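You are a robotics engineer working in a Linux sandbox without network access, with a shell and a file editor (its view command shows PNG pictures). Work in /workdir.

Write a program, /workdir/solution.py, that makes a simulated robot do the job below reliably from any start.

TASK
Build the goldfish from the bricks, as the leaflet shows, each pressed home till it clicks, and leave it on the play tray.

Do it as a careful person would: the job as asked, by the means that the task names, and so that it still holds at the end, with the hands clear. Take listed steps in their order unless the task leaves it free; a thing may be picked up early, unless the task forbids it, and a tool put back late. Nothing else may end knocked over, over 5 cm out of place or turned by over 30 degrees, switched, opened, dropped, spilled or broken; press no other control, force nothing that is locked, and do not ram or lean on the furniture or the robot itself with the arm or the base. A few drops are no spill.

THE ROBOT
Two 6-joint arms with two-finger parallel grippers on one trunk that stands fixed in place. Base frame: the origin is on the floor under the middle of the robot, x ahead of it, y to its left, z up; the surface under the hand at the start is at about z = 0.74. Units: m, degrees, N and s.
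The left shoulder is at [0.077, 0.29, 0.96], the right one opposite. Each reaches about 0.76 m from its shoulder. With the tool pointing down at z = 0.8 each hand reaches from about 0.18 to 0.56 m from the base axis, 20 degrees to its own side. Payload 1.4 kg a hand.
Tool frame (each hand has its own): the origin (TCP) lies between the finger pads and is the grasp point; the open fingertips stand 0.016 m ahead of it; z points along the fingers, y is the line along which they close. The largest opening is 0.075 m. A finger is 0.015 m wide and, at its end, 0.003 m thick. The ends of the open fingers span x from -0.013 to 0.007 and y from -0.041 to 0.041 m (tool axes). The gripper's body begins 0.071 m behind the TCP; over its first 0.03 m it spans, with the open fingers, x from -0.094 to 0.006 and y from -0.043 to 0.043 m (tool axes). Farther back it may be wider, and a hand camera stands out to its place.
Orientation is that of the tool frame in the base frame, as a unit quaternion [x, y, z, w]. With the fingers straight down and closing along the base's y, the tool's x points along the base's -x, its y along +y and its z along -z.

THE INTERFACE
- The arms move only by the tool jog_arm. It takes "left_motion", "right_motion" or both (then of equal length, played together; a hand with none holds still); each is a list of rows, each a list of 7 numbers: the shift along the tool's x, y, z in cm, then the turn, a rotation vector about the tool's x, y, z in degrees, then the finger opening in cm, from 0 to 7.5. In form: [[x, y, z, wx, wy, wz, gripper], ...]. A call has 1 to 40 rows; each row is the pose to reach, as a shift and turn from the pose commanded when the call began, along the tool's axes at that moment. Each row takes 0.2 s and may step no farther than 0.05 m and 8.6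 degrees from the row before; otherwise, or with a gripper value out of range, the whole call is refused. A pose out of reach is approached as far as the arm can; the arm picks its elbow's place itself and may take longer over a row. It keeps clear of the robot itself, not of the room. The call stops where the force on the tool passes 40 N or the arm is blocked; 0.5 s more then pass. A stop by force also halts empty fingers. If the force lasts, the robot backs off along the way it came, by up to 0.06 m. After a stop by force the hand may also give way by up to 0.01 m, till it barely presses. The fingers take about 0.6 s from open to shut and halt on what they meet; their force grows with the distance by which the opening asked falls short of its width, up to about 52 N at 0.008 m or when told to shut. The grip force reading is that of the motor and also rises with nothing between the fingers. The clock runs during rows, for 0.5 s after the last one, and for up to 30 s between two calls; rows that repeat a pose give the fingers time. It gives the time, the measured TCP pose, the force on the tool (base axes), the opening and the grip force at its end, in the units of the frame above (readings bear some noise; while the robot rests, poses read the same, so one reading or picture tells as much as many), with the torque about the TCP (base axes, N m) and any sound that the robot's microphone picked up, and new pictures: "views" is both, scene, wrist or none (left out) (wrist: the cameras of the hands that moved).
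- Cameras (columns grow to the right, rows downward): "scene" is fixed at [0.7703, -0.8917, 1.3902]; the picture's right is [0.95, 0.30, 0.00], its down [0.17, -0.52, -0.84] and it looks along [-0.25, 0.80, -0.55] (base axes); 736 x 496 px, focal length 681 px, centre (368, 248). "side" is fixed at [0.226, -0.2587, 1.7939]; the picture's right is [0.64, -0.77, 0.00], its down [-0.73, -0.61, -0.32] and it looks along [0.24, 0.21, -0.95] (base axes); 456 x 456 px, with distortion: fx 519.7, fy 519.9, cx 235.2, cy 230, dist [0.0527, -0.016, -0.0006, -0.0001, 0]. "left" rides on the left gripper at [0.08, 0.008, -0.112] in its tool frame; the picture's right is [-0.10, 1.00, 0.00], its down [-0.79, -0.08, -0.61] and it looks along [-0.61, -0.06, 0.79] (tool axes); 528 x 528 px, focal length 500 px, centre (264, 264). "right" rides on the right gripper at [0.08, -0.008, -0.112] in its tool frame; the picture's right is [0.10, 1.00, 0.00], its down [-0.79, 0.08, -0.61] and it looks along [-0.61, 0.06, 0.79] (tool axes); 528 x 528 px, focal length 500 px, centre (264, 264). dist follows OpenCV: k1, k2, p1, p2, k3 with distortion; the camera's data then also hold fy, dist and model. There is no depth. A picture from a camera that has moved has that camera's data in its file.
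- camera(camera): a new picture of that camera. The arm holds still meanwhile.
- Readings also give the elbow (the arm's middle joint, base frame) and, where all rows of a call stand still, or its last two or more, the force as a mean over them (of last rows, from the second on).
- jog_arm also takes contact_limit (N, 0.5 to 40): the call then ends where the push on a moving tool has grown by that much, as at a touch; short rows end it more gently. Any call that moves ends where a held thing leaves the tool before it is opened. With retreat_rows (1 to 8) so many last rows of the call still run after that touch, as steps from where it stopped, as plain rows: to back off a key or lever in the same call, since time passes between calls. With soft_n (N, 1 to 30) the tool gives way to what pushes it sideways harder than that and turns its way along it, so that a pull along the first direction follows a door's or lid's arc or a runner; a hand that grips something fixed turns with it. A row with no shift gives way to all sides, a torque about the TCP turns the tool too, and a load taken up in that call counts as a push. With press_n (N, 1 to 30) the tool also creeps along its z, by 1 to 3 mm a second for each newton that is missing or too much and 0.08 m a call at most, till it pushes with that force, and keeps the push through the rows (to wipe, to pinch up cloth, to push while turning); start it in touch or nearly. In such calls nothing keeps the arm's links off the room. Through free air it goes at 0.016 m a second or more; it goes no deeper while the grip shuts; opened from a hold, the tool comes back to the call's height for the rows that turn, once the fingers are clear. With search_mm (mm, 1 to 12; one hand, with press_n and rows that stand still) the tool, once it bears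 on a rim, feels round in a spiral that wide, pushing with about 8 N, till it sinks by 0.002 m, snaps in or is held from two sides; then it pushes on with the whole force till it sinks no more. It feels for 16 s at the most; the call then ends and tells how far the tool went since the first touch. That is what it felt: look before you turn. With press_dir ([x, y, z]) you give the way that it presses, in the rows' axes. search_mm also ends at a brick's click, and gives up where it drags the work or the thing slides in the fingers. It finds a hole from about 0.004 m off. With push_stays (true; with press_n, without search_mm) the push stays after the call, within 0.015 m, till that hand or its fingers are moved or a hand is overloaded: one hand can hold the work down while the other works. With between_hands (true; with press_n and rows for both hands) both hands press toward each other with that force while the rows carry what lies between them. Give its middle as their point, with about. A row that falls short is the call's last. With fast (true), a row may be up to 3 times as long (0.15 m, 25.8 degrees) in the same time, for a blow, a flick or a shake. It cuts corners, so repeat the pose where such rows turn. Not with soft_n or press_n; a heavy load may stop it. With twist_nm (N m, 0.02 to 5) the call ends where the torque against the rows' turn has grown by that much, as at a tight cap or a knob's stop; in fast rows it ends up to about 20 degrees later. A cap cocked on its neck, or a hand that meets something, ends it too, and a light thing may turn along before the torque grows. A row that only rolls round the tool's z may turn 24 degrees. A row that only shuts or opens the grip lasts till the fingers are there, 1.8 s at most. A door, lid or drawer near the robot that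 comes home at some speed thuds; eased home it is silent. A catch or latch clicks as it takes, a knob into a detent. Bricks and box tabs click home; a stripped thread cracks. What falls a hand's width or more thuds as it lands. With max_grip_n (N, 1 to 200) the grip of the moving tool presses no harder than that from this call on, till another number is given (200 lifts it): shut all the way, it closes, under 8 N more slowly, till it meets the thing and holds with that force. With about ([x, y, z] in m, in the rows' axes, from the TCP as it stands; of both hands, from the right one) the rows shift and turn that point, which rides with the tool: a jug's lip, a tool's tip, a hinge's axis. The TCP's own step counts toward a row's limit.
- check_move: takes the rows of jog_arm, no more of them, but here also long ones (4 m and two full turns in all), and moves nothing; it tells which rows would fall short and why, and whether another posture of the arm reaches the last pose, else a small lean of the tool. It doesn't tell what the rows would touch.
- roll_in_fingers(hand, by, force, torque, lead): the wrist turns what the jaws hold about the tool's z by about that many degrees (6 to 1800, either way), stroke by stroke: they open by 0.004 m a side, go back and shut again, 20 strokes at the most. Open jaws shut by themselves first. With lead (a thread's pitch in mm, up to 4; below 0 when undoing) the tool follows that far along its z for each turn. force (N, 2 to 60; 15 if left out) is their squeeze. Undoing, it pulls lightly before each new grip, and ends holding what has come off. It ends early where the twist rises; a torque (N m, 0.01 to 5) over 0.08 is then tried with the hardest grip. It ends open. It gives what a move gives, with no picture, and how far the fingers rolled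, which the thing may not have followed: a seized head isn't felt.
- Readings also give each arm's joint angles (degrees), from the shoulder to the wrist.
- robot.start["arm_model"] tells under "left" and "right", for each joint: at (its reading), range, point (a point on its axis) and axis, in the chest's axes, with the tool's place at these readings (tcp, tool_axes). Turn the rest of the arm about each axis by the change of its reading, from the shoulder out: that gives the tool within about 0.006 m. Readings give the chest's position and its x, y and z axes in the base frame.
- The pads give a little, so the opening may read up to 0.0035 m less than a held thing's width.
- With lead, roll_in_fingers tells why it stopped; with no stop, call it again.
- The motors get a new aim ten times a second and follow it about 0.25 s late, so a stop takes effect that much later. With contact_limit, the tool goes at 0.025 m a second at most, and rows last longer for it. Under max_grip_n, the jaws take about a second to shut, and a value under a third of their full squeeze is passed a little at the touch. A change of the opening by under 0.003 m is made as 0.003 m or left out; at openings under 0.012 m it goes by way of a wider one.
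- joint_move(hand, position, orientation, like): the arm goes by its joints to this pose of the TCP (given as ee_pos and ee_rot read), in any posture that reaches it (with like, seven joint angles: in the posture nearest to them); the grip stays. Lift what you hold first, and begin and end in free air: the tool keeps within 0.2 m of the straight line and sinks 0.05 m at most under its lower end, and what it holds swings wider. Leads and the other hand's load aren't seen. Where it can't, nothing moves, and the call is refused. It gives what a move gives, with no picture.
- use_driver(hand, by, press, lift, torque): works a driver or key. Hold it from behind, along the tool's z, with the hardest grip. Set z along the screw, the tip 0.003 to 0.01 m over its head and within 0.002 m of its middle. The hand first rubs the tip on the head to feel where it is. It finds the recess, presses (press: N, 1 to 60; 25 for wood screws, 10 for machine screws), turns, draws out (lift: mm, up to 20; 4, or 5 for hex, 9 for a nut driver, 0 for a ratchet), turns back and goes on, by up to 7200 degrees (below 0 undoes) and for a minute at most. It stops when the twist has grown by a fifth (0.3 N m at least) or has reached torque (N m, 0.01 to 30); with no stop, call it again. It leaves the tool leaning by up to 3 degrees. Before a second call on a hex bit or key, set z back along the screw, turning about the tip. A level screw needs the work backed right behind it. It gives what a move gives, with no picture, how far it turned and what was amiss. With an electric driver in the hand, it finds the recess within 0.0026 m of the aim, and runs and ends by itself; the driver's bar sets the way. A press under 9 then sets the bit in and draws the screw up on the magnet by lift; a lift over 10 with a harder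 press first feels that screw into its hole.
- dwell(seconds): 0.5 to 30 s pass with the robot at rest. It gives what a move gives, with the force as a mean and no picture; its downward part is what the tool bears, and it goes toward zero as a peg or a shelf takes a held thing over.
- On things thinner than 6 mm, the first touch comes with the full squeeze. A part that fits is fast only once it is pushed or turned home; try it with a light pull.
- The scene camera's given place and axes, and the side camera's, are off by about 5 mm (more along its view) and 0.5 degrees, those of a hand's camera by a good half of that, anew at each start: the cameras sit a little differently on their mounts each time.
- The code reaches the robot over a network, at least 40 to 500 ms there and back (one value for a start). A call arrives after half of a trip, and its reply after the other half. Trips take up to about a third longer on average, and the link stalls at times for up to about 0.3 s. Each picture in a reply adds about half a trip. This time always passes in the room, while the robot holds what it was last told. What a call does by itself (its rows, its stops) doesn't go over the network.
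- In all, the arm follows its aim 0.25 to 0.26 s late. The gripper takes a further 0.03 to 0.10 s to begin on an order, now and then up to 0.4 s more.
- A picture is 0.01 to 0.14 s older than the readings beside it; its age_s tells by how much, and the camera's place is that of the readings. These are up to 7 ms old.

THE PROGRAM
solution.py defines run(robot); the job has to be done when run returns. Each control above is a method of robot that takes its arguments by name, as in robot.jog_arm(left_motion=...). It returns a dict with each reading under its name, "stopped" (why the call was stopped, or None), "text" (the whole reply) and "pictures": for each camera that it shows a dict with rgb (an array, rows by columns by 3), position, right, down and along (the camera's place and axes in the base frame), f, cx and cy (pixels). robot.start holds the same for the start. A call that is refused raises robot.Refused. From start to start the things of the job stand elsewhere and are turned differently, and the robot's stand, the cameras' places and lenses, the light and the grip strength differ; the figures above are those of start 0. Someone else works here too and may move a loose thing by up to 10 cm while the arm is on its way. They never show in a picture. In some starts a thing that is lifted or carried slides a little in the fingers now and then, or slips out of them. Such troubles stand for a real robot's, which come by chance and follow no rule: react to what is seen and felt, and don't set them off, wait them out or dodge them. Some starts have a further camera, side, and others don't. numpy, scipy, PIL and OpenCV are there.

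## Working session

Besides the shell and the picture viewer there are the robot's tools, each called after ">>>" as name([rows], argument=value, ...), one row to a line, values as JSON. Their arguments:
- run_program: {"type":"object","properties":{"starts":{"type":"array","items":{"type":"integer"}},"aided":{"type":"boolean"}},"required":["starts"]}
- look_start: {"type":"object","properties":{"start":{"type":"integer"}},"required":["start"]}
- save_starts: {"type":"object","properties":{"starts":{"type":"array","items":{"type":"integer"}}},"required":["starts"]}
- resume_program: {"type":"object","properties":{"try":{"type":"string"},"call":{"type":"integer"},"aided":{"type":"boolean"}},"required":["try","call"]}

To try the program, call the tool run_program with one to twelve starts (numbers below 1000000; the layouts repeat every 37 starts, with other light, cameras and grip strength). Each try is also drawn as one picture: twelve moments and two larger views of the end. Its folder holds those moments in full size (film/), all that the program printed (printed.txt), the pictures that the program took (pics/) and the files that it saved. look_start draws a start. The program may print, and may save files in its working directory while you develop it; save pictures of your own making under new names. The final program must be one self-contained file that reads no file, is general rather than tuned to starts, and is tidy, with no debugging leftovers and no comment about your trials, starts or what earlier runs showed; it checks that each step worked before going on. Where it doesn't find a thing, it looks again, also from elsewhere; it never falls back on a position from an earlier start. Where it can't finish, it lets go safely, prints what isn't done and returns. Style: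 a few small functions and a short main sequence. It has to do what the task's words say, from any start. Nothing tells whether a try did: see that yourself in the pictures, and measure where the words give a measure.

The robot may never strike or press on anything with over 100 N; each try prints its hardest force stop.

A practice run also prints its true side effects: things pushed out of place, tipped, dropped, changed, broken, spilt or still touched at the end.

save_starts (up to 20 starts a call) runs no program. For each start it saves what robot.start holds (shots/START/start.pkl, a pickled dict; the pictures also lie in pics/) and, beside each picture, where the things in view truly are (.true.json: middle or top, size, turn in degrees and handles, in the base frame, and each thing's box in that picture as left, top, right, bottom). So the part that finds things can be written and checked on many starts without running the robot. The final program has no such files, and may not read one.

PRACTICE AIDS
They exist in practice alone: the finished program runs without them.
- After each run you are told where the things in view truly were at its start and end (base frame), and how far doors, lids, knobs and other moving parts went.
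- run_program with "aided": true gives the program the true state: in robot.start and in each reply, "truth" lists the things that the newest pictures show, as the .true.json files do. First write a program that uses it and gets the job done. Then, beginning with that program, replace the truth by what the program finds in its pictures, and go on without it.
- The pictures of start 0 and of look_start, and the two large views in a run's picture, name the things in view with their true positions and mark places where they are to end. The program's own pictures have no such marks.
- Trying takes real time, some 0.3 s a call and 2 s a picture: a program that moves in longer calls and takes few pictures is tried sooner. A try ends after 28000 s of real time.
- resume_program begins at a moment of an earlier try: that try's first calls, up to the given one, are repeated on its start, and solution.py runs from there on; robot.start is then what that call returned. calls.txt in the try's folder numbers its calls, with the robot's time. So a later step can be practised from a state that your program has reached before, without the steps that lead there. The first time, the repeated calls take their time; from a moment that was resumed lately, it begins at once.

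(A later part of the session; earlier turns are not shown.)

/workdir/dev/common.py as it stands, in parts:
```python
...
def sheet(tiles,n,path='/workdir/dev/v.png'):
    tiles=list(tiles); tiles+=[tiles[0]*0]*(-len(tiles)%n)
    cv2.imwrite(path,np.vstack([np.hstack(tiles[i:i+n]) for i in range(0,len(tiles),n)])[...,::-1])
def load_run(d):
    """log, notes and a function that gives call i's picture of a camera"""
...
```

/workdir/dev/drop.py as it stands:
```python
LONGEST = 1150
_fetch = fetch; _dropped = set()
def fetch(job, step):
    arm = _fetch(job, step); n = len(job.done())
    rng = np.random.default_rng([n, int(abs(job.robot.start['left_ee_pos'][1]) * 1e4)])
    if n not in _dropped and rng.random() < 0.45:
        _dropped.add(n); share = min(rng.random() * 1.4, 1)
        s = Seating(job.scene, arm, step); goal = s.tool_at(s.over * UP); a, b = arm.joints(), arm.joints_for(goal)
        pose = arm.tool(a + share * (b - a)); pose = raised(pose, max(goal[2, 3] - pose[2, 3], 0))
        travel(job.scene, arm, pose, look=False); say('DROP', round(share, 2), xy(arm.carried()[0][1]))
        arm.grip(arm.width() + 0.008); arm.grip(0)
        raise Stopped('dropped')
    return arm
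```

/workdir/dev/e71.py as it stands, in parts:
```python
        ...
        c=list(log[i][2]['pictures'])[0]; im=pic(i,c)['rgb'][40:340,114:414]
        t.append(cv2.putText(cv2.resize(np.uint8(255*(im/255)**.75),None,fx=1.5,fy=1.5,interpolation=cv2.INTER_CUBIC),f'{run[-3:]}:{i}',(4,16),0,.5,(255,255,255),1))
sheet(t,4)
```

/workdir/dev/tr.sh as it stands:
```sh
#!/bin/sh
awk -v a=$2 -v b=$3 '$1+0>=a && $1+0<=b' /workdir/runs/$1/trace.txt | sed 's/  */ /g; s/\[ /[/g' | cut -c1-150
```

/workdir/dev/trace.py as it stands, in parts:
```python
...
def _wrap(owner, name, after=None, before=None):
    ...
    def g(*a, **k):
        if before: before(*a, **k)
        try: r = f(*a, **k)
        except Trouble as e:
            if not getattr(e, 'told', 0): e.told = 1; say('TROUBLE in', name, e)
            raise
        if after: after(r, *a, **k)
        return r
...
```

>>> run_program(starts=[577,578,580,581,582,583,584,585])

```text
start 577: the program ran to its end; ended at 1217 s after 335 calls; force stops 0; side effects: none; picture: runs/030_start577/film.png
truly, at the start (base frame, m): play tray top [0.484, 0.053, 0.744], turned 108.0 degrees; blue base plate middle [0.547, 0.076, 0.749], turned -71.0 degrees; light blue two-by-three brick middle [0.409, 0.007, 0.756], turned 108.0 degrees; green round brick middle [0.533, 0.216, 0.756], turned 110.0 degrees; white two-by-four building plate middle [0.602, -0.184, 0.749], turned 111.0 degrees; green round plate middle [0.473, 0.2, 0.749], turned -70.0 degrees; orange two-by-four brick middle [0.545, -0.204, 0.756], turned -70.0 degrees; orange two-by-three brick middle [0.394, 0.245, 0.756], turned -69.0 degrees; yellow two-by-four building plate middle [0.45, 0.276, 0.749], turned -71.0 degrees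; orange two-by-three building plate middle [0.433, -0.067, 0.749], turned 107.0 degrees; orange two-by-four building plate middle [0.484, -0.221, 0.749], turned 109.0 degrees; orange two-by-two brick middle [0.512, 0.278, 0.756], turned 106.0 degrees; orange two-by-two sloped brick middle [0.417, 0.182, 0.756], turned 107.0 degrees; red two-by-two sloped brick middle [0.575, -0.112, 0.756], turned -74.0 degrees; white one-by-two brick middle [0.674, -0.181, 0.756], turned 105.0 degrees; black round brick middle [0.657, -0.126, 0.756], turned -69.0 degrees
truly, at the end (base frame, m): play tray top [0.484, 0.053, 0.744], turned 108.0 degrees; blue base plate middle [0.472, 0.057, 0.749], turned -110.0 degrees; light blue two-by-three brick middle [0.474, 0.064, 0.762], turned -110.0 degrees; green round brick middle [0.456, 0.011, 0.762], turned -110.0 degrees; white two-by-four building plate middle [0.602, -0.184, 0.749], turned 111.0 degrees; green round plate middle [0.479, 0.137, 0.755], turned -65.0 degrees; orange two-by-four brick middle [0.545, -0.204, 0.756], turned -70.0 degrees; orange two-by-three brick middle [0.394, 0.245, 0.756], turned -69.0 degrees; yellow two-by-four building plate middle [0.45, 0.275, 0.749], turned -71.0 degrees; orange two-by-three building plate middle [0.433, -0.067, 0.749], turned 107.0 degrees; orange two-by-four building plate middle [0.485, -0.221, 0.749], turned 109.0 degrees; orange two-by-two brick middle [0.512, 0.278, 0.756], turned 106.0 degrees; orange two-by-two sloped brick middle [0.418, 0.182, 0.756], turned 107.0 degrees; red two-by-two sloped brick middle [0.575, -0.112, 0.756], turned -74.0 degrees; white one-by-two brick middle [0.674, -0.181, 0.756], turned 105.0 degrees; black round brick middle [0.657,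 -0.126, 0.756], turned -69.0 degrees
Setback: dropped
Setback: the green 2x2 round brick isn't where it was
Setback: dropped
Setback: the light blue 2x3 brick isn't where it was
Setback: the light blue 2x3 brick isn't where it was
Setback: the light blue 2x3 brick isn't where it was
Setback: the light blue 2x3 brick isn't where it was
Setback: dropped
Setback: the green 2x2 round plate isn't where it was
Setback: the green 2x2 round plate isn't where it was
Not done; still to be fitted: green 2x2 round plate, white 2x4 plate, orange 2x4 brick, orange 2x3 brick, yellow 2x4 plate, orange 2x4 plate, orange 2x3 plate, orange 2x2 sloped brick, orange 2x2 brick, red 2x2 sloped brick, white 1x2 brick, black 1x1 round brick, black 1x1 round brick, red 2x3 sloped brick, orange 2x2 sloped brick
real time 1390 in calls 1097 calls 336 pictures 263 clock 1216.9
BUILT 2

start 578: the program ran to its end; ended at 904 s after 253 calls; force stops 0; side effects: none; picture: runs/030_start578/film.png
truly, at the start (base frame, m): play tray top [0.461, 0.013, 0.744], turned -83.0 degrees; blue base plate middle [0.395, 0.004, 0.749], turned 98.0 degrees; light blue two-by-three brick middle [0.544, 0.044, 0.756], turned -84.0 degrees; green round brick middle [0.38, -0.136, 0.756], turned -82.0 degrees; white two-by-four building plate middle [0.392, 0.269, 0.749], turned -80.0 degrees; green round plate middle [0.442, -0.132, 0.749], turned 99.0 degrees; orange two-by-four brick middle [0.452, 0.278, 0.756], turned 98.0 degrees; orange two-by-three brick middle [0.511, -0.192, 0.756], turned 100.0 degrees; yellow two-by-four building plate middle [0.45, -0.211, 0.749], turned 97.0 degrees; orange two-by-three building plate middle [0.534, 0.121, 0.749], turned -84.0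 degrees; orange two-by-four building plate middle [0.514, 0.282, 0.749], turned -82.0 degrees; orange two-by-two brick middle [0.389, -0.202, 0.756], turned -86.0 degrees; orange two-by-two sloped brick middle [0.5, -0.126, 0.756], turned -85.0 degrees; red two-by-two sloped brick middle [0.404, 0.193, 0.756], turned 94.0 degrees; white one-by-two brick middle [0.32, 0.28, 0.756], turned -86.0 degrees; black round brick middle [0.326, 0.223, 0.756], turned 99.0 degrees
truly, at the end (base frame, m): play tray top [0.461, 0.013, 0.744], turned -83.0 degrees; blue base plate middle [0.395, 0.002, 0.749], turned 98.0 degrees; light blue two-by-three brick middle [0.396, -0.006, 0.762], turned -82.0 degrees; green round brick middle [0.388, 0.05, 0.762], turned -82.0 degrees; white two-by-four building plate middle [0.395, 0.002, 0.775], turned -82.0 degrees; green round plate middle [0.388, 0.05, 0.775], turned 8.0 degrees; orange two-by-four brick middle [0.391, 0.034, 0.788], turned 98.0 degrees; orange two-by-three brick middle [0.399, -0.021, 0.788], turned -81.0 degrees; yellow two-by-four building plate middle [0.395, 0.239, 0.749], turned -110.0 degrees; orange two-by-three building plate middle [0.534, 0.122, 0.749], turned -84.0 degrees; orange two-by-four building plate middle [0.514, 0.282, 0.749], turned -82.0 degrees; orange two-by-two brick middle [0.389, -0.202, 0.756], turned -86.0 degrees; orange two-by-two sloped brick middle [0.5, -0.126, 0.756], turned -85.0 degrees; red two-by-two sloped brick middle [0.404, 0.182, 0.756], turned 92.0 degrees; white one-by-two brick middle [0.32, 0.28, 0.756], turned -86.0 degrees; black round brick middle [0.326, 0.223, 0.756], turned 99.0 degrees
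Setback: dropped
Setback: the yellow 2x4 plate isn't where it was
Setback: the yellow 2x4 plate isn't where it was
Setback: the yellow 2x4 plate isn't where it was
Setback: the yellow 2x4 plate isn't where it was
Setback: the yellow 2x4 plate isn't where it was
Not done; still to be fitted: yellow 2x4 plate, orange 2x4 plate, orange 2x3 plate, orange 2x2 sloped brick, orange 2x2 brick, red 2x2 sloped brick, white 1x2 brick, black 1x1 round brick, black 1x1 round brick, red 2x3 sloped brick, orange 2x2 sloped brick
real time 1083 in calls 898 calls 254 pictures 201 clock 903.6
BUILT 6

start 580: the program ran to its end; ended at 1292 s after 384 calls; force stops 0; side effects: none; picture: runs/030_start580/film.png
truly, at the start (base frame, m): play tray top [0.526, 0.005, 0.744], turned -90.0 degrees; blue base plate middle [0.459, 0.004, 0.749], turned 91.0 degrees; light blue two-by-three brick middle [0.612, 0.025, 0.756], turned -91.0 degrees; green round brick middle [0.427, -0.133, 0.756], turned -89.0 degrees; white two-by-four building plate middle [0.491, 0.267, 0.749], turned -87.0 degrees; green round plate middle [0.489, -0.137, 0.749], turned 91.0 degrees; orange two-by-four brick middle [0.551, 0.268, 0.756], turned 91.0 degrees; orange two-by-three brick middle [0.549, -0.205, 0.756], turned 93.0 degrees; yellow two-by-four building plate middle [0.486, -0.216, 0.749], turned 90.0 degrees; orange two-by-three building plate middle [0.613, 0.103, 0.749], turned -91.0 degrees; orange two-by-four building plate middle [0.614, 0.265, 0.749], turned -90.0 degrees; orange two-by-two brick middle [0.427, -0.199, 0.756], turned -93.0 degrees; orange two-by-two sloped brick middle [0.547, -0.139, 0.756], turned -92.0 degrees; red two-by-two sloped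 brick middle [0.492, 0.19, 0.756], turned 87.0 degrees; white one-by-two brick middle [0.421, 0.287, 0.756], turned -93.0 degrees; black round brick middle [0.42, 0.23, 0.756], turned 92.0 degrees
truly, at the end (base frame, m): play tray top [0.526, 0.005, 0.744], turned -90.0 degrees; blue base plate middle [0.456, 0.002, 0.749], turned 92.0 degrees; light blue two-by-three brick middle [0.455, 0.01, 0.762], turned -88.0 degrees; green round brick middle [0.458, -0.046, 0.762], turned -88.0 degrees; white two-by-four building plate middle [0.456, 0.002, 0.775], turned -88.0 degrees; green round plate middle [0.458, -0.046, 0.775], turned 92.0 degrees; orange two-by-four brick middle [0.457, -0.03, 0.788], turned -88.0 degrees; orange two-by-three brick middle [0.455, 0.026, 0.788], turned -88.0 degrees; yellow two-by-four building plate middle [0.456, 0.002, 0.801], turned -178.0 degrees; orange two-by-three building plate middle [0.613, 0.103, 0.749], turned -91.0 degrees; orange two-by-four building plate middle [0.512, -0.007, 0.757], turned -149.0 degrees; orange two-by-two brick middle [0.427, -0.199, 0.756], turned -93.0 degrees; orange two-by-two sloped brick middle [0.547, -0.139, 0.756], turned -92.0 degrees; red two-by-two sloped brick middle [0.493, 0.19, 0.756], turned 87.0 degrees; white one-by-two brick middle [0.421, 0.287, 0.756], turned -93.0 degrees; black round brick middle [0.42, 0.23, 0.756], turned 92.0 degrees
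Setback: dropped
Setback: the orange 2x3 brick isn't where it was
Setback: the fingers didn't get round the brick
Setback: the orange 2x3 brick isn't where it was
Setback: the orange 2x3 brick isn't where it was
Setback: dropped
Setback: the orange 2x4 plate can't be fetched from where it seems to lie
Not done; still to be fitted: orange 2x4 plate, orange 2x3 plate, orange 2x2 sloped brick, orange 2x2 brick, red 2x2 sloped brick, white 1x2 brick, black 1x1 round brick, black 1x1 round brick, red 2x3 sloped brick, orange 2x2 sloped brick
real time 1674 in calls 1366 calls 385 pictures 299 clock 1292.0
BUILT 7

start 581: the program ran to its end; ended at 1226 s after 363 calls; force stops 1, the hardest at 40 N; side effects: none; picture: runs/030_start581/film.png
truly, at the start (base frame, m): play tray top [0.505, 0.082, 0.744], turned -82.0 degrees; blue base plate middle [0.439, 0.072, 0.749], turned 99.0 degrees; light blue two-by-three brick middle [0.587, 0.114, 0.756], turned -83.0 degrees; green round brick middle [0.427, -0.069, 0.756], turned -81.0 degrees; white two-by-four building plate middle [0.432, 0.337, 0.749], turned -79.0 degrees; green round plate middle [0.488, -0.063, 0.749], turned 100.0 degrees; orange two-by-four brick middle [0.491, 0.347, 0.756], turned 99.0 degrees; orange two-by-three brick middle [0.558, -0.122, 0.756], turned 101.0 degrees; yellow two-by-four building plate middle [0.497, -0.142, 0.749], turned 98.0 degrees; orange two-by-three building plate middle [0.577, 0.191, 0.749], turned -83.0 degrees; orange two-by-four building plate middle [0.554, 0.352, 0.749], turned -81.0 degrees; orange two-by-two brick middle [0.436, -0.134, 0.756], turned -85.0 degrees; orange two-by-two sloped brick middle [0.546, -0.057, 0.756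], turned -84.0 degrees; red two-by-two sloped brick middle [0.445, 0.261, 0.756], turned 95.0 degrees; white one-by-two brick middle [0.36, 0.347, 0.756], turned -85.0 degrees; black round brick middle [0.367, 0.29, 0.756], turned 100.0 degrees
truly, at the end (base frame, m): play tray top [0.505, 0.082, 0.744], turned -82.0 degrees; blue base plate middle [0.438, 0.073, 0.749], turned 99.0 degrees; light blue two-by-three brick middle [0.44, 0.065, 0.762], turned -81.0 degrees; green round brick middle [0.431, 0.12, 0.762], turned 9.0 degrees; white two-by-four building plate middle [0.438, 0.073, 0.775], turned 99.0 degrees; green round plate middle [0.431, 0.12, 0.775], turned -171.0 degrees; orange two-by-four brick middle [0.433, 0.105, 0.788], turned -81.0 degrees; orange two-by-three brick middle [0.442, 0.049, 0.788], turned 99.0 degrees; yellow two-by-four building plate middle [0.438, 0.073, 0.8], turned -171.0 degrees; orange two-by-three building plate middle [0.577, 0.191, 0.749], turned -83.0 degrees; orange two-by-four building plate middle [0.492, 0.238, 0.759], turned -170.0 degrees; orange two-by-two brick middle [0.436, -0.134, 0.756], turned -85.0 degrees; orange two-by-two sloped brick middle [0.547, -0.057, 0.756], turned -84.0 degrees; red two-by-two sloped brick middle [0.445, 0.261, 0.756], turned 95.0 degrees; white one-by-two brick middle [0.36, 0.347, 0.756], turned -85.0 degrees; black round brick middle [0.367, 0.29, 0.756], turned 100.0 degrees
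Setback: dropped
Setback: dropped
Setback: the orange 2x4 brick isn't where it was
Setback: the fingers didn't get round the brick
Setback: the orange 2x4 brick isn't where it was
Setback: the orange 2x4 brick isn't where it was
Setback: dropped
Setback: the orange 2x4 plate isn't where it was
Setback: the orange 2x4 plate isn't where it was
Setback: the orange 2x4 plate isn't where it was
Not done; still to be fitted: orange 2x4 plate, orange 2x3 plate, orange 2x2 sloped brick, orange 2x2 brick, red 2x2 sloped brick, white 1x2 brick, black 1x1 round brick, black 1x1 round brick, red 2x3 sloped brick, orange 2x2 sloped brick
real time 1517 in calls 1227 calls 364 pictures 285 clock 1225.5
BUILT 7

start 582: the program ran to its end; ended at 950 s after 262 calls; force stops 0; side effects: none; picture: runs/030_start582/film.png
truly, at the start (base frame, m): play tray top [0.474, -0.026, 0.744], turned 81.0 degrees; blue base plate middle [0.54, -0.035, 0.749], turned -97.0 degrees; light blue two-by-three brick middle [0.386, -0.034, 0.756], turned 81.0 degrees; green round brick middle [0.591, 0.097, 0.756], turned 83.0 degrees; white two-by-four building plate middle [0.472, -0.291, 0.749], turned 85.0 degrees; green round plate middle [0.53, 0.109, 0.749], turned -97.0 degrees; orange two-by-four brick middle [0.412, -0.283, 0.756], turned -97.0 degrees; orange two-by-three brick middle [0.48, 0.185, 0.756], turned -96.0 degrees; yellow two-by-four building plate middle [0.544, 0.188, 0.749], turned -98.0 degrees; orange two-by-three building plate middle [0.374, -0.111, 0.749], turned 81.0 degrees; orange two-by-four building plate middle [0.351, -0.271, 0.749], turned 82.0 degrees; orange two-by-two brick middle [0.6, 0.162, 0.756], turned 79.0 degrees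; orange two-by-two sloped brick middle [0.473, 0.119, 0.756], turned 80.0 degrees; red two-by-two sloped brick middle [0.481, -0.214, 0.756], turned -101.0 degrees; white one-by-two brick middle [0.538, -0.32, 0.756], turned 79.0 degrees; black round brick middle [0.547, -0.264, 0.756], turned -96.0 degrees
truly, at the end (base frame, m): play tray top [0.474, -0.026, 0.744], turned 81.0 degrees; blue base plate middle [0.478, -0.046, 0.749], turned -79.0 degrees; light blue two-by-three brick middle [0.479, -0.054, 0.762], turned 101.0 degrees; green round brick middle [0.468, 0.001, 0.762], turned 101.0 degrees; white two-by-four building plate middle [0.535, -0.143, 0.753], turned 89.0 degrees; green round plate middle [0.468, 0.001, 0.775], turned 11.0 degrees; orange two-by-four brick middle [0.412, -0.283, 0.756], turned -97.0 degrees; orange two-by-three brick middle [0.48, 0.185, 0.756], turned -96.0 degrees; yellow two-by-four building plate middle [0.544, 0.188, 0.749], turned -98.0 degrees; orange two-by-three building plate middle [0.374, -0.111, 0.749], turned 81.0 degrees; orange two-by-four building plate middle [0.351, -0.271, 0.749], turned 82.0 degrees; orange two-by-two brick middle [0.6, 0.162, 0.756], turned 79.0 degrees; orange two-by-two sloped brick middle [0.473, 0.119, 0.756], turned 80.0 degrees; red two-by-two sloped brick middle [0.481, -0.214, 0.756], turned -101.0 degrees; white one-by-two brick middle [0.538, -0.32, 0.756], turned 79.0 degrees; black round brick middle [0.548, -0.264, 0.756], turned -96.0 degrees
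Setback: dropped
Setback: dropped
Setback: dropped
Setback: dropped
Setback: the white 2x4 plate isn't where it was
Setback: the white 2x4 plate isn't where it was
Setback: the white 2x4 plate isn't where it was
Setback: the white 2x4 plate isn't where it was
Setback: the white 2x4 plate isn't where it was
Not done; still to be fitted: white 2x4 plate, orange 2x4 brick, orange 2x3 brick, yellow 2x4 plate, orange 2x4 plate, orange 2x3 plate, orange 2x2 sloped brick, orange 2x2 brick, red 2x2 sloped brick, white 1x2 brick, black 1x1 round brick, black 1x1 round brick, red 2x3 sloped brick, orange 2x2 sloped brick
real time 1064 in calls 855 calls 263 pictures 194 clock 949.8
BUILT 3

start 583: the program ran to its end; ended at 798 s after 236 calls; force stops 0; side effects: goldfish is still touched; picture: runs/030_start583/film.png
truly, at the start (base frame, m): play tray top [0.408, 0.081, 0.744], turned 99.0 degrees; blue base plate middle [0.474, 0.093, 0.749], turned -79.0 degrees; light blue two-by-three brick middle [0.327, 0.046, 0.756], turned 99.0 degrees; green round brick middle [0.482, 0.234, 0.756], turned 101.0 degrees; white two-by-four building plate middle [0.489, -0.172, 0.749], turned 103.0 degrees; green round plate middle [0.42, 0.227, 0.749], turned -79.0 degrees; orange two-by-four brick middle [0.429, -0.183, 0.756], turned -79.0 degrees; orange two-by-three brick middle [0.349, 0.284, 0.756], turned -78.0 degrees; yellow two-by-four building plate middle [0.409, 0.306, 0.749], turned -80.0 degrees; orange two-by-three building plate middle [0.34, -0.031, 0.749], turned 99.0 degrees; orange two-by-four building plate middle [0.367, -0.19, 0.749], turned 100.0 degrees; orange two-by-two brick middle [0.47, 0.299, 0.756], turned 97.0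 degrees; orange two-by-two sloped brick middle [0.362, 0.218, 0.756], turned 98.0 degrees; red two-by-two sloped brick middle [0.473, -0.096, 0.756], turned -83.0 degrees; white one-by-two brick middle [0.561, -0.179, 0.756], turned 97.0 degrees; black round brick middle [0.552, -0.123, 0.756], turned -78.0 degrees
truly, at the end (base frame, m): play tray top [0.408, 0.081, 0.744], turned 99.0 degrees; blue base plate middle [0.429, 0.029, 0.749], turned -70.0 degrees; light blue two-by-three brick middle [0.431, 0.022, 0.762], turned -70.0 degrees; green round brick middle [0.412, 0.074, 0.762], turned -160.0 degrees; white two-by-four building plate middle [0.489, -0.172, 0.749], turned 103.0 degrees; green round plate middle [0.306, 0.16, 0.782], turned -180.0 degrees; orange two-by-four brick middle [0.429, -0.183, 0.756], turned -79.0 degrees; orange two-by-three brick middle [0.349, 0.283, 0.756], turned -78.0 degrees; yellow two-by-four building plate middle [0.409, 0.305, 0.749], turned -80.0 degrees; orange two-by-three building plate middle [0.34, -0.031, 0.749], turned 99.0 degrees; orange two-by-four building plate middle [0.367, -0.191, 0.749], turned 100.0 degrees; orange two-by-two brick middle [0.471, 0.299, 0.756], turned 97.0 degrees; orange two-by-two sloped brick middle [0.363, 0.218, 0.756], turned 98.0 degrees; red two-by-two sloped brick middle [0.474, -0.096, 0.756], turned -83.0 degrees; white one-by-two brick middle [0.561, -0.18, 0.756], turned 97.0 degrees; black round brick middle [0.552, -0.123, 0.756], turned -78.0 degrees
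Setback: dropped
Setback: dropped
Setback: the green 2x2 round plate isn't where it was
Setback: the green 2x2 round plate isn't where it was
Setback: the green 2x2 round plate isn't where it was
Setback: the green 2x2 round plate isn't where it was
Setback: the left arm was stopped: out of reach
Not done; still to be fitted: green 2x2 round plate, white 2x4 plate, orange 2x4 brick, orange 2x3 brick, yellow 2x4 plate, orange 2x4 plate, orange 2x3 plate, orange 2x2 sloped brick, orange 2x2 brick, red 2x2 sloped brick, white 1x2 brick, black 1x1 round brick, black 1x1 round brick, red 2x3 sloped brick, orange 2x2 sloped brick
real time 943 in calls 757 calls 237 pictures 186 clock 797.6
BUILT 2

start 584: the program ran to its end; ended at 736 s after 200 calls; force stops 0; side effects: none; picture: runs/030_start584/film.png
truly, at the start (base frame, m): play tray top [0.525, 0.013, 0.744], turned -93.0 degrees; blue base plate middle [0.458, 0.015, 0.749], turned 88.0 degrees; light blue two-by-three brick middle [0.612, 0.029, 0.756], turned -94.0 degrees; green round brick middle [0.42, -0.12, 0.756], turned -92.0 degrees; white two-by-four building plate middle [0.501, 0.277, 0.749], turned -90.0 degrees; green round plate middle [0.481, -0.127, 0.749], turned 89.0 degrees; orange two-by-four brick middle [0.562, 0.275, 0.756], turned 88.0 degrees; orange two-by-three brick middle [0.538, -0.198, 0.756], turned 90.0 degrees; yellow two-by-four building plate middle [0.475, -0.206, 0.749], turned 87.0 degrees; orange two-by-three building plate middle [0.616, 0.107, 0.749], turned -94.0 degrees; orange two-by-four building plate middle [0.624, 0.269, 0.749], turned -92.0 degrees; orange two-by-two brick middle [0.417, -0.186, 0.756], turned -96.0 degrees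; orange two-by-two sloped brick middle [0.539, -0.131, 0.756], turned -95.0 degrees; red two-by-two sloped brick middle [0.5, 0.2, 0.756], turned 84.0 degrees; white one-by-two brick middle [0.433, 0.3, 0.756], turned -96.0 degrees; black round brick middle [0.429, 0.243, 0.756], turned 89.0 degrees
truly, at the end (base frame, m): play tray top [0.525, 0.013, 0.744], turned -93.0 degrees; blue base plate middle [0.476, 0.014, 0.749], turned 80.0 degrees; light blue two-by-three brick middle [0.591, -0.083, 0.756], turned 150.0 degrees; green round brick middle [0.467, -0.034, 0.762], turned -100.0 degrees; white two-by-four building plate middle [0.502, 0.277, 0.749], turned -90.0 degrees; green round plate middle [0.481, -0.127, 0.749], turned 89.0 degrees; orange two-by-four brick middle [0.562, 0.275, 0.756], turned 88.0 degrees; orange two-by-three brick middle [0.538, -0.198, 0.756], turned 90.0 degrees; yellow two-by-four building plate middle [0.475, -0.206, 0.749], turned 87.0 degrees; orange two-by-three building plate middle [0.616, 0.107, 0.749], turned -94.0 degrees; orange two-by-four building plate middle [0.624, 0.269, 0.749], turned -92.0 degrees; orange two-by-two brick middle [0.417, -0.186, 0.756], turned -96.0 degrees; orange two-by-two sloped brick middle [0.539, -0.136, 0.756], turned -91.0 degrees; red two-by-two sloped brick middle [0.5, 0.2, 0.756], turned 84.0 degrees; white one-by-two brick middle [0.433, 0.3, 0.756], turned -96.0 degrees; black round brick middle [0.429, 0.243, 0.756], turned 89.0 degrees
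Setback: dropped
Setback: dropped
Setback: the light blue 2x3 brick isn't where it was
Setback: the light blue 2x3 brick isn't where it was
Setback: the light blue 2x3 brick isn't where it was
Setback: the light blue 2x3 brick isn't where it was
Setback: the light blue 2x3 brick isn't where it was
Not done; still to be fitted: light blue 2x3 brick, green 2x2 round plate, white 2x4 plate, orange 2x4 brick, orange 2x3 brick, yellow 2x4 plate, orange 2x4 plate, orange 2x3 plate, orange 2x2 sloped brick, orange 2x2 brick, red 2x2 sloped brick, white 1x2 brick, black 1x1 round brick, black 1x1 round brick, red 2x3 sloped brick, orange 2x2 sloped brick
real time 827 in calls 618 calls 201 pictures 147 clock 735.5
BUILT 1

start 585: the program ran to its end; ended at 1148 s after 446 calls; force stops 1, the hardest at 40 N; side effects: none; picture: runs/030_start585/film.png
truly, at the start (base frame, m): play tray top [0.53, 0.006, 0.744], turned -83.0 degrees; blue base plate middle [0.464, -0.003, 0.749], turned 98.0 degrees; light blue two-by-three brick middle [0.613, 0.036, 0.756], turned -84.0 degrees; green round brick middle [0.449, -0.143, 0.756], turned -82.0 degrees; white two-by-four building plate middle [0.462, 0.262, 0.749], turned -80.0 degrees; green round plate middle [0.51, -0.139, 0.749], turned 98.0 degrees; orange two-by-four brick middle [0.522, 0.27, 0.756], turned 98.0 degrees; orange two-by-three brick middle [0.579, -0.2, 0.756], turned 100.0 degrees; yellow two-by-four building plate middle [0.518, -0.219, 0.749], turned 97.0 degrees; orange two-by-three building plate middle [0.604, 0.114, 0.749], turned -84.0 degrees; orange two-by-four building plate middle [0.585, 0.275, 0.749], turned -83.0 degrees; orange two-by-two brick middle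 [0.457, -0.209, 0.756], turned -86.0 degrees; orange two-by-two sloped brick middle [0.569, -0.134, 0.756], turned -85.0 degrees; red two-by-two sloped brick middle [0.474, 0.186, 0.756], turned 94.0 degrees; white one-by-two brick middle [0.391, 0.273, 0.756], turned -86.0 degrees; black round brick middle [0.397, 0.216, 0.756], turned 99.0 degrees
truly, at the end (base frame, m): play tray top [0.53, 0.006, 0.744], turned -83.0 degrees; blue base plate middle [0.479, -0.171, 0.749], turned 99.0 degrees; light blue two-by-three brick middle [0.478, -0.163, 0.762], turned -81.0 degrees; green round brick middle [0.486, -0.218, 0.762], turned -171.0 degrees; white two-by-four building plate middle [0.479, -0.171, 0.775], turned -81.0 degrees; green round plate middle [0.486, -0.218, 0.775], turned -171.0 degrees; orange two-by-four brick middle [0.484, -0.203, 0.788], turned 99.0 degrees; orange two-by-three brick middle [0.475, -0.147, 0.788], turned 99.0 degrees; yellow two-by-four building plate middle [0.479, -0.171, 0.801], turned -171.0 degrees; orange two-by-three building plate middle [0.473, -0.131, 0.801], turned 99.0 degrees; orange two-by-four building plate middle [0.486, -0.218, 0.801], turned -81.0 degrees; orange two-by-two brick middle [0.479, -0.171, 0.813], turned -81.0 degrees; orange two-by-two sloped brick middle [0.484, -0.203, 0.813], turned -81.0 degrees; red two-by-two sloped brick middle [0.489, -0.234, 0.813], turned 99.0 degrees; white one-by-two brick middle [0.475, -0.147, 0.814], turned -172.0 degrees; black round brick middle [0.507, -0.117, 0.762], turned -99.0 degrees
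Setback: dropped
Setback: dropped
Setback: dropped
Setback: dropped
Setback: dropped
Setback: dropped
Setback: the black 1x1 round brick isn't where it was
Setback: the black 1x1 round brick isn't where it was
Setback: the black 1x1 round brick isn't where it was
Setback: the black 1x1 round brick isn't where it was
Setback: the black 1x1 round brick isn't where it was
Not done; still to be fitted: black 1x1 round brick, black 1x1 round brick, red 2x3 sloped brick, orange 2x2 sloped brick
real time 1531 in calls 1344 calls 447 pictures 326 clock 1147.8
BUILT 13
```

```bash
cd /workdir; for s in 577 578 580 581; do echo "== $s"; awk '$2=="DROP"{p=1} $2=="DONE"{if(p)print $1,$2,$3; p=0} p && ($2=="DROP"||$2=="take"||$2=="TROUBLE"||$2=="put_down"||$2=="MAKE"||$2=="held"){print}' runs/030_start$s/trace.txt | sed 's/  */ /g; s/ tip \[[^]]*\]//; s/TROUBLE in //; s/ the .* isn.t where it was//' | cut -c1-120; done
```

```text
== 577
28 DROP 0.51 [504.7 118.7 773.2 138.8 7.4]
30 add_brick dropped
52 take green 2x2 round brick right yaw 15 tilt 84 at [505.6 124.8 771.1 115.7 118.7]
55 see_brick
84 take green 2x2 round brick left yaw -210 tilt -5 at [ 507.9 125. 755.3 -131.4 16. ]
89 held [ 0.55 -0.25 0.86 -0.09 -0.17 -0.16] 0.59 0.0307
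107 DONE 1
113 DROP 1 [505.5 94.7 788.4 78. 0.4]
115 add_brick dropped
135 take light blue 2x3 brick right yaw 90 tilt -108 at [517.5 98.1 788.9 -77.3 119. ]
139 see_brick
163 take light blue 2x3 brick left yaw 0 tilt 140 at [ 500.1 87.6 771. -101.3 176.2]
169 held [-2.29 0.23 -0.02 2.02 2.57 -0.71] 0.7 0.0312
169 put_down [357.9 178.6 771.6 119.9 100.5]
174 see_brick
192 take light blue 2x3 brick left yaw -180 tilt 2 at [340.4 216.7 744. 104.5 0. ]
193 see_brick
219 take light blue 2x3 brick left yaw 0 tilt 132 at [344.4 211.1 776.9 -74.8 169.6]
224 held [-1.15 0.43 -1.38 0.78 -0.34 -0.44] 0.54 0.0315
224 put_down [349.3 164.6 768.1 -58.9 89.6]
228 see_brick
247 take light blue 2x3 brick left yaw 0 tilt 68 at [340. 164.9 765.2 76.2 89.5]
251 held [ 0.88 -0.52 -0.61 -2.39 0.46 -0.09] 0.57 0.0307
251 put_down [356.1 164.9 754.6 31.2 26.4]
255 take light blue 2x3 brick left yaw -180 tilt 9 at [ 351.2 166. 744. -150.8 0. ]
259 held [ 0.13 0.22 -0.17 0.49 -0.38 -0.01] 0.55 0.0307
276 DONE 2
281 DROP 0.4 [471.7 136.8 788.6 40.1 2.8]
283 add_brick dropped
309 take green 2x2 round plate left yaw -105 tilt -148 at [481. 139.6 761.5 62. 168.1]
310 see_brick
330 take green 2x2 round plate left yaw 15 tilt 100 at [469.5 156.7 774.9 74.6 135.9]
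334 see_brick
== 578
120 DROP 0.73 [422.3 -58.1 813.4 -15.9 0.6]
122 add_brick dropped
141 take yellow 2x4 plate right yaw 0 tilt -132 at [410.7 -85.8 760.5 175.6 158.7]
142 see_brick
161 take yellow 2x4 plate left yaw 0 tilt -140 at [ 418. -139.2 748. 177.7 178.7]
169 held [-0.54 -1.48 1.29 2.05 0.21 3.28] 0.61 0.0307
169 put_down [388.7 277.1 777.7 -99.3 103.6]
173 see_brick
193 take yellow 2x4 plate left yaw 0 tilt 140 at [397.4 272.6 753.6 -70.8 166. ]
201 held [-2.06 2.49 2.64 -0.38 0.19 0.11] 0.58 0.0309
201 put_down [ 386.3 268.6 776.5 -138.5 98.2]
205 see_brick
224 take yellow 2x4 plate left yaw 0 tilt -132 at [ 404.9 300.2 749.8 -136. 170.6]
228 held [-12.37 0.44 7.41 -0.28 13.81 -3.12] 0.55 0.0306
228 put_down [391. 277.3 776.2 56.9 82.2]
232 see_brick
250 take yellow 2x4 plate left yaw -180 tilt 2 at [395.5 243.2 744. 68. 0. ]
252 see_brick
== 580
155 DROP 1.0 [459.7 23.7 816.3 91.1 0.5]
157 add_brick dropped
177 take orange 2x3 brick right yaw -180 tilt -132 at [463.1 98.2 770.1 83.4 163.5]
183 held [-3.19 0.68 0.31 -0.88 -1.29 1.67] 0.58 0.0307
183 put_down [ 480.4 -137.6 769.9 -105. 94.7]
188 see_brick
213 take orange 2x3 brick right yaw 0 tilt 52 at [ 479.1 -121.8 764. 143.1 90.2]
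220 straddle the fingers didn't get round the brick
239 take orange 2x3 brick right yaw 0 tilt 52 at [ 476.4 -126. 763.6 -108.6 89. ]
245 held [-4.06 -0.86 2.43 1.55 0.27 -2.19] 0.63 0.0314
245 put_down [ 497.4 -128.3 748.3 29.7 10.2]
249 see_brick
268 take orange 2x3 brick right yaw 0 tilt -140 at [ 502.7 -122.3 763.6 -147.6 179.5]
272 held [ 0.95 -0.04 -1. 0.03 1.14 -0.91] 0.62 0.0307
272 put_down [ 456.2 -137. 771.6 94.8 102.9]
276 see_brick
296 take orange 2x3 brick right yaw 0 tilt 68 at [ 478.4 -141.2 768. -20.2 91.6]
301 held [-3.4 -0.1 2.9 -0.33 -0.25 -0.12] 0.58 0.0307
301 put_down [ 473.2 -123.9 754.3 -29.9 25.7]
305 take orange 2x3 brick right yaw 0 tilt 16 at [ 472.8 -125.8 744. -29.9 0. ]
310 held [ 1.11 0.15 0.59 1.16 -0.26 -0.2 ] 0.51 0.0307
323 DONE 6
356 DROP 0.92 [476.1 -17.3 821.3 92.6 0.8]
358 add_brick dropped
383 MAKE ROOM
383 fetch the orange 2x4 plate can't be fetched from where it seems to lie
== 581
21 DROP 0.47 [443.3 14.5 764.4 -80.9 1.7]
23 add_brick dropped
26 put_down [401.9 200.9 744. -0. 0. ]
30 take green 2x2 round brick left yaw 30 tilt -5 at [400.7 202.1 744. -89.7 0. ]
35 held [-0.11 0.21 -0.53 0.31 1.17 -0.09] 0.57 0.0305
47 DONE 1
103 DROP 0.75 [460.5 157.8 794.9 -80.9 0.4]
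105 add_brick dropped
124 take orange 2x4 brick left yaw 90 tilt 156 at [452.9 161.5 767.5 -54. 166.9]
130 held [ 0.01 1.37 -2.09 -2.39 -0.16 -0.03] 0.74 0.0627
130 put_down [ 434.9 340.2 766.7 -164.8 116.4]
134 see_brick
152 take orange 2x4 brick left yaw -90 tilt 140 at [ 427.5 368.5 764.6 -166.2 179.7]
159 straddle the fingers didn't get round the brick
176 take orange 2x4 brick left yaw 0 tilt 9 at [419.9 366.1 744. 16.9 0. ]
177 see_brick
192 take orange 2x4 brick left yaw -90 tilt 140 at [ 416.8 366.9 765.4 -162.4 172.2]
197 held [ 0.01 0.12 -1.8 1.69 0.66 0.4 ] 0.67 0.0633
197 put_down [451.5 342.8 763.4 30.2 99.7]
201 see_brick
220 take orange 2x4 brick left yaw -90 tilt 60 at [450.9 343.8 754. 32.8 90.5]
225 held [-0.24 -0.15 -1.38 -0.34 0.23 -1.28] 0.63 0.0627
225 put_down [453.8 332.9 749. 90.1 17.7]
229 take orange 2x4 brick left yaw 0 tilt -5 at [451.4 331.7 744. -90. 0. ]
233 held [ 1.48 0.03 0.97 0.16 0.55 -0.01] 0.58 0.0305
243 DONE 5
300 DROP 0.37 [488.3 235.7 815.7 32.9 2.2]
302 add_brick dropped
321 take orange 2x4 plate left yaw -90 tilt 28 at [503. 228. 747. 28.4 35.2]
322 see_brick
341 take orange 2x4 plate left yaw -180 tilt 84 at [478.5 268.1 827.7 148. 114.4]
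342 see_brick
361 take orange 2x4 plate left yaw -90 tilt 28 at [504.7 226.1 747.8 28.3 35. ]
362 see_brick
```

```bash
cd /workdir && for s in 582 583 584 585; do echo "== $s"; awk '$2=="DROP"{p=1} $2=="DONE"{if(p)print $1,$2,$3; p=0} p && ($2=="DROP"||$2=="take"||$2=="TROUBLE"||$2=="put_down"||$2=="MAKE"||$2=="held"){print}' runs/030_start$s/trace.txt | sed 's/  */ /g; s/ tip \[[^]]*\]//; s/TROUBLE in //; s/ the .* isn.t where it was//' | cut -c1-120; done
```

```text
== 582
40 DROP 1 [466.7 3.7 766.6 -78.5 1.3]
42 add_brick dropped
45 put_down [ 403.5 119.2 744. -105. 0. ]
49 take green 2x2 round brick left yaw 30 tilt 9 at [ 403.7 120.1 744. -105.1 0. ]
53 held [ 0.42 0.07 0.01 -0.82 0.16 0.08] 0.62 0.0305
62 DONE 1
70 DROP 0.21 [410.2 -37.5 790.4 -94.9 0.5]
72 add_brick dropped
77 take light blue 2x3 brick right yaw -180 tilt 2 at [407.5 -34.8 744. -93. 0. ]
82 held [ 1.49 -0.04 0.64 -0.18 0.13 -0.1 ] 0.61 0.0307
95 DONE 2
103 DROP 1 [466. 4.9 785.8 -78. 1.2]
105 add_brick dropped
124 take green 2x2 round plate left yaw -225 tilt -12 at [460.3 17.4 762.7 166.3 51. ]
130 held [-1.69 1.42 0.27 0.47 1.83 0.24] 0.56 0.0312
130 put_down [407. 141.7 744. 150. 0. ]
134 take green 2x2 round plate left yaw -270 tilt 9 at [406.8 140.7 744. 150.3 0. ]
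138 held [ 0.08 0.2 0.54 -0.09 -0.86 -0.16] 0.56 0.0302
148 DONE 3
157 DROP 0.23 [ 488. -237.4 794.1 -90.7 0.9]
159 add_brick dropped
177 take white 2x4 plate right yaw 0 tilt -5 at [ 473. -231.6 744. -97.4 0. ]
178 see_brick
197 take white 2x4 plate right yaw 0 tilt 116 at [ 475. -228.8 763.3 -74.6 153.8]
202 held [ 0.57 0.43 -0.98 0.42 0.06 0.96] 0.76 0.0307
202 put_down [ 527.5 -169.4 774.7 -13.9 74.1]
206 see_brick
220 take white 2x4 plate right yaw -180 tilt 9 at [ 504.5 -163.2 744. 164.2 0. ]
221 see_brick
235 take white 2x4 plate right yaw -180 tilt -140 at [ 502.8 -163.9 751.2 -16.3 179.4]
240 held [ 0.27 -0.01 0.04 0.19 -0.41 -0.13] 0.63 0.0307
240 put_down [ 532.3 -175.9 776.5 -88.5 103.6]
244 see_brick
260 take white 2x4 plate right yaw -180 tilt 9 at [ 540. -141.3 744. -94.9 0. ]
261 see_brick
== 583
46 DROP 0.81 [412.2 12.9 791. -72.1 0.8]
48 add_brick dropped
67 take light blue 2x3 brick right yaw 0 tilt 156 at [409.9 14.1 769. 107.3 179. ]
73 held [-0.33 -0.24 0.51 0.55 1.01 0.69] 0.77 0.0306
73 put_down [ 305. 116.3 773.7 -121.2 115. ]
77 take light blue 2x3 brick left yaw -270 tilt 2 at [ 322. 139.2 744. -121.9 0. ]
83 held [ 0.08 2.11 0.1 -0.08 -0.31 0.21] 0.58 0.0467
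96 DONE 2
102 DROP 0.72 [417.6 114.3 788.7 -46.7 0.4]
104 add_brick dropped
118 take green 2x2 round plate left yaw -30 tilt 23 at [425.2 115.3 744. -44.4 0. ]
119 see_brick
138 take green 2x2 round plate left yaw -90 tilt 20 at [427.3 107. 755. 142.4 32.5]
145 see_brick
165 take green 2x2 round plate left yaw -225 tilt -132 at [388.1 121.1 760.2 -9.7 176. ]
173 held [-2.12 1.73 2.8 0.26 -2.24 -2.93] 0.62 0.0311
173 put_down [279.9 265.4 760.7 6.4 94.5]
177 see_brick
196 take green 2x2 round plate left yaw -75 tilt 84 at [291.4 260.9 747.5 15.8 116.3]
197 see_brick
218 take green 2x2 round plate left yaw -45 tilt 44 at [291.2 262.7 749.7 -15.6 75.2]
222 held [-1.9 2.07 0.9 0.6 -0.16 2.13] 0.47 0.0308
222 put_down [287.8 215.2 744.6 105. 2.3]
223 play the left arm was stopped: out of reach
226 put_down [299.6 148. 744.6 90. 2.3]
227 play the left arm was stopped: out of reach
230 put_down [299.6 148. 744.6 90. 2.3]
231 play the left arm was stopped: out of reach
234 put_down [299.6 148. 744.6 90. 2.3]
236 play the left arm was stopped: out of reach
== 584
33 DROP 0.04 [ 422.1 -118.2 774.5 173.9 1.2]
35 add_brick dropped
41 take green 2x2 round brick right yaw -30 tilt 2 at [ 428.7 -124.8 744. 90.2 0. ]
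46 held [-0.54 0.25 0.2 0.34 1.09 -0.07] 0.54 0.0308
56 DONE 1
73 DROP 1 [455.5 20.7 787.4 86.8 0.1]
75 add_brick dropped
94 take light blue 2x3 brick left yaw -180 tilt 44 at [459.5 10.1 752.3 132.7 42.4]
95 see_brick
116 take light blue 2x3 brick right yaw -90 tilt -140 at [452.7 22. 778.8 87.3 177.5]
121 held [ -1.28 -1.82 -0.67 -22.71 2.05 -2.41] 0.51 0.0467
121 put_down [566.1 -77.5 770.2 1.1 126.5]
126 see_brick
153 take light blue 2x3 brick right yaw 0 tilt 23 at [ 567. -103.8 744. -0.3 0. ]
156 see_brick
174 take light blue 2x3 brick right yaw -180 tilt -156 at [ 571.4 -103.9 765.5 0.1 176.4]
178 held [17.1 -2.7 4.98 -0.66 -1.05 1.59] 0.45 0.0312
178 put_down [559.5 -60.9 774.7 129. 118.9]
182 see_brick
198 take light blue 2x3 brick right yaw -90 tilt 30 at [599.5 -86.5 744. 147.4 0. ]
199 see_brick
== 585
22 DROP 0.08 [ 448.3 -137.3 768.9 15.2 1.2]
24 add_brick dropped
32 take green 2x2 round brick right yaw -90 tilt 2 at [ 444.1 -140.7 744. -165.3 0. ]
36 held [ 0.27 -0.14 -0.63 -0.45 -0.31 0.7 ] 0.58 0.03
48 DONE 1
125 DROP 1 [465. -32.8 796.5 97.1 0.1]
127 add_brick dropped
130 put_down [460.5 265.3 744. 120. 0. ]
134 take orange 2x4 brick left yaw -180 tilt 16 at [458.5 266.2 744. 118.5 0. ]
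139 held [-1.09 0.02 0.38 -0.15 -0.47 0.01] 0.64 0.0307
152 DONE 5
197 DROP 0.45 [555.5 125.9 810.2 97.1 2.7]
199 add_brick dropped
204 take orange 2x4 plate left yaw -180 tilt 16 at [560. 132.4 744. 96.4 0. ]
209 held [-1.22 -0.02 -1.74 -0.46 0.03 0.05] 0.56 0.0304
219 DONE 8
233 DROP 0.47 [469. 82.1 824.3 176.9 0.6]
235 add_brick dropped
250 take orange 2x3 plate left yaw -270 tilt 9 at [ 474.1 94.3 744. -173.6 0. ]
255 held [-0.02 -0.93 0.44 -1.38 1.24 2.26] 0.47 0.0468
255 put_down [ 537.1 124. 744. -112.9 0. ]
259 take orange 2x3 plate left yaw -180 tilt 9 at [ 537.3 122.6 744. -113.3 0. ]
264 held [ 0.91 0.03 0.37 -0.84 0.84 0.28] 0.59 0.0307
283 DONE 9
306 DROP 0.25 [ 476.1 -159.1 839.2 94.3 0.3]
308 add_brick dropped
313 take orange 2x2 brick right yaw 0 tilt 9 at [ 479.6 -165.6 744. 94.2 0. ]
318 held [-0.67 -0.17 -0.09 -0.73 -0.31 -0.39] 0.63 0.0307
329 DONE 11
368 DROP 1 [464.8 39.7 840. 97.4 0.6]
370 add_brick dropped
383 take black 1x1 round brick left yaw -150 tilt 16 at [402. 185.5 744. 121.6 0. ]
384 see_brick
396 take black 1x1 round brick left yaw -210 tilt 16 at [ 401.4 182.5 744. -178.2 0. ]
397 see_brick
404 take black 1x1 round brick left yaw -180 tilt 16 at [401.9 182.8 744. 151. 0. ]
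405 see_brick
415 take black 1x1 round brick left yaw -150 tilt 16 at [402.2 185.8 744. 120.7 0. ]
416 see_brick
435 MAKE ROOM
444 take black 1x1 round brick right yaw 45 tilt 100 at [ 453.4 59. 773.3 -176.8 122.2]
445 see_brick
```

```bash
cd /workdir/dev && cat > e72.py <<'E'
from common import *
from solution import *
t=[]
for run,calls in (('577',(54,138,174,193,310)),('578',(142,173,232,251)),('580',(188,249,381)),('581',(177,322,362)),('582',(178,206)),('583',(119,177,197)),('584',(95,126,199)),('585',(384,445))):
    log,notes,pic=load_run('030_start'+run)
    for i in calls:
        while not log[i][2]['pictures']: i+=1
        c=list(log[i][2]['pictures'])[0]; im=pic(i,c)['rgb'][0:400,44:484]
        t.append(cv2.putText(cv2.resize(np.uint8(255*(im/255)**.85),None,fx=.85,fy=.85,interpolation=cv2.INTER_AREA),f'{run[-3:]}:{i}',(4,16),0,.5,(255,255,255),1))
sheet(t,5)
E
python e72.py
```

```text
(no output)
```

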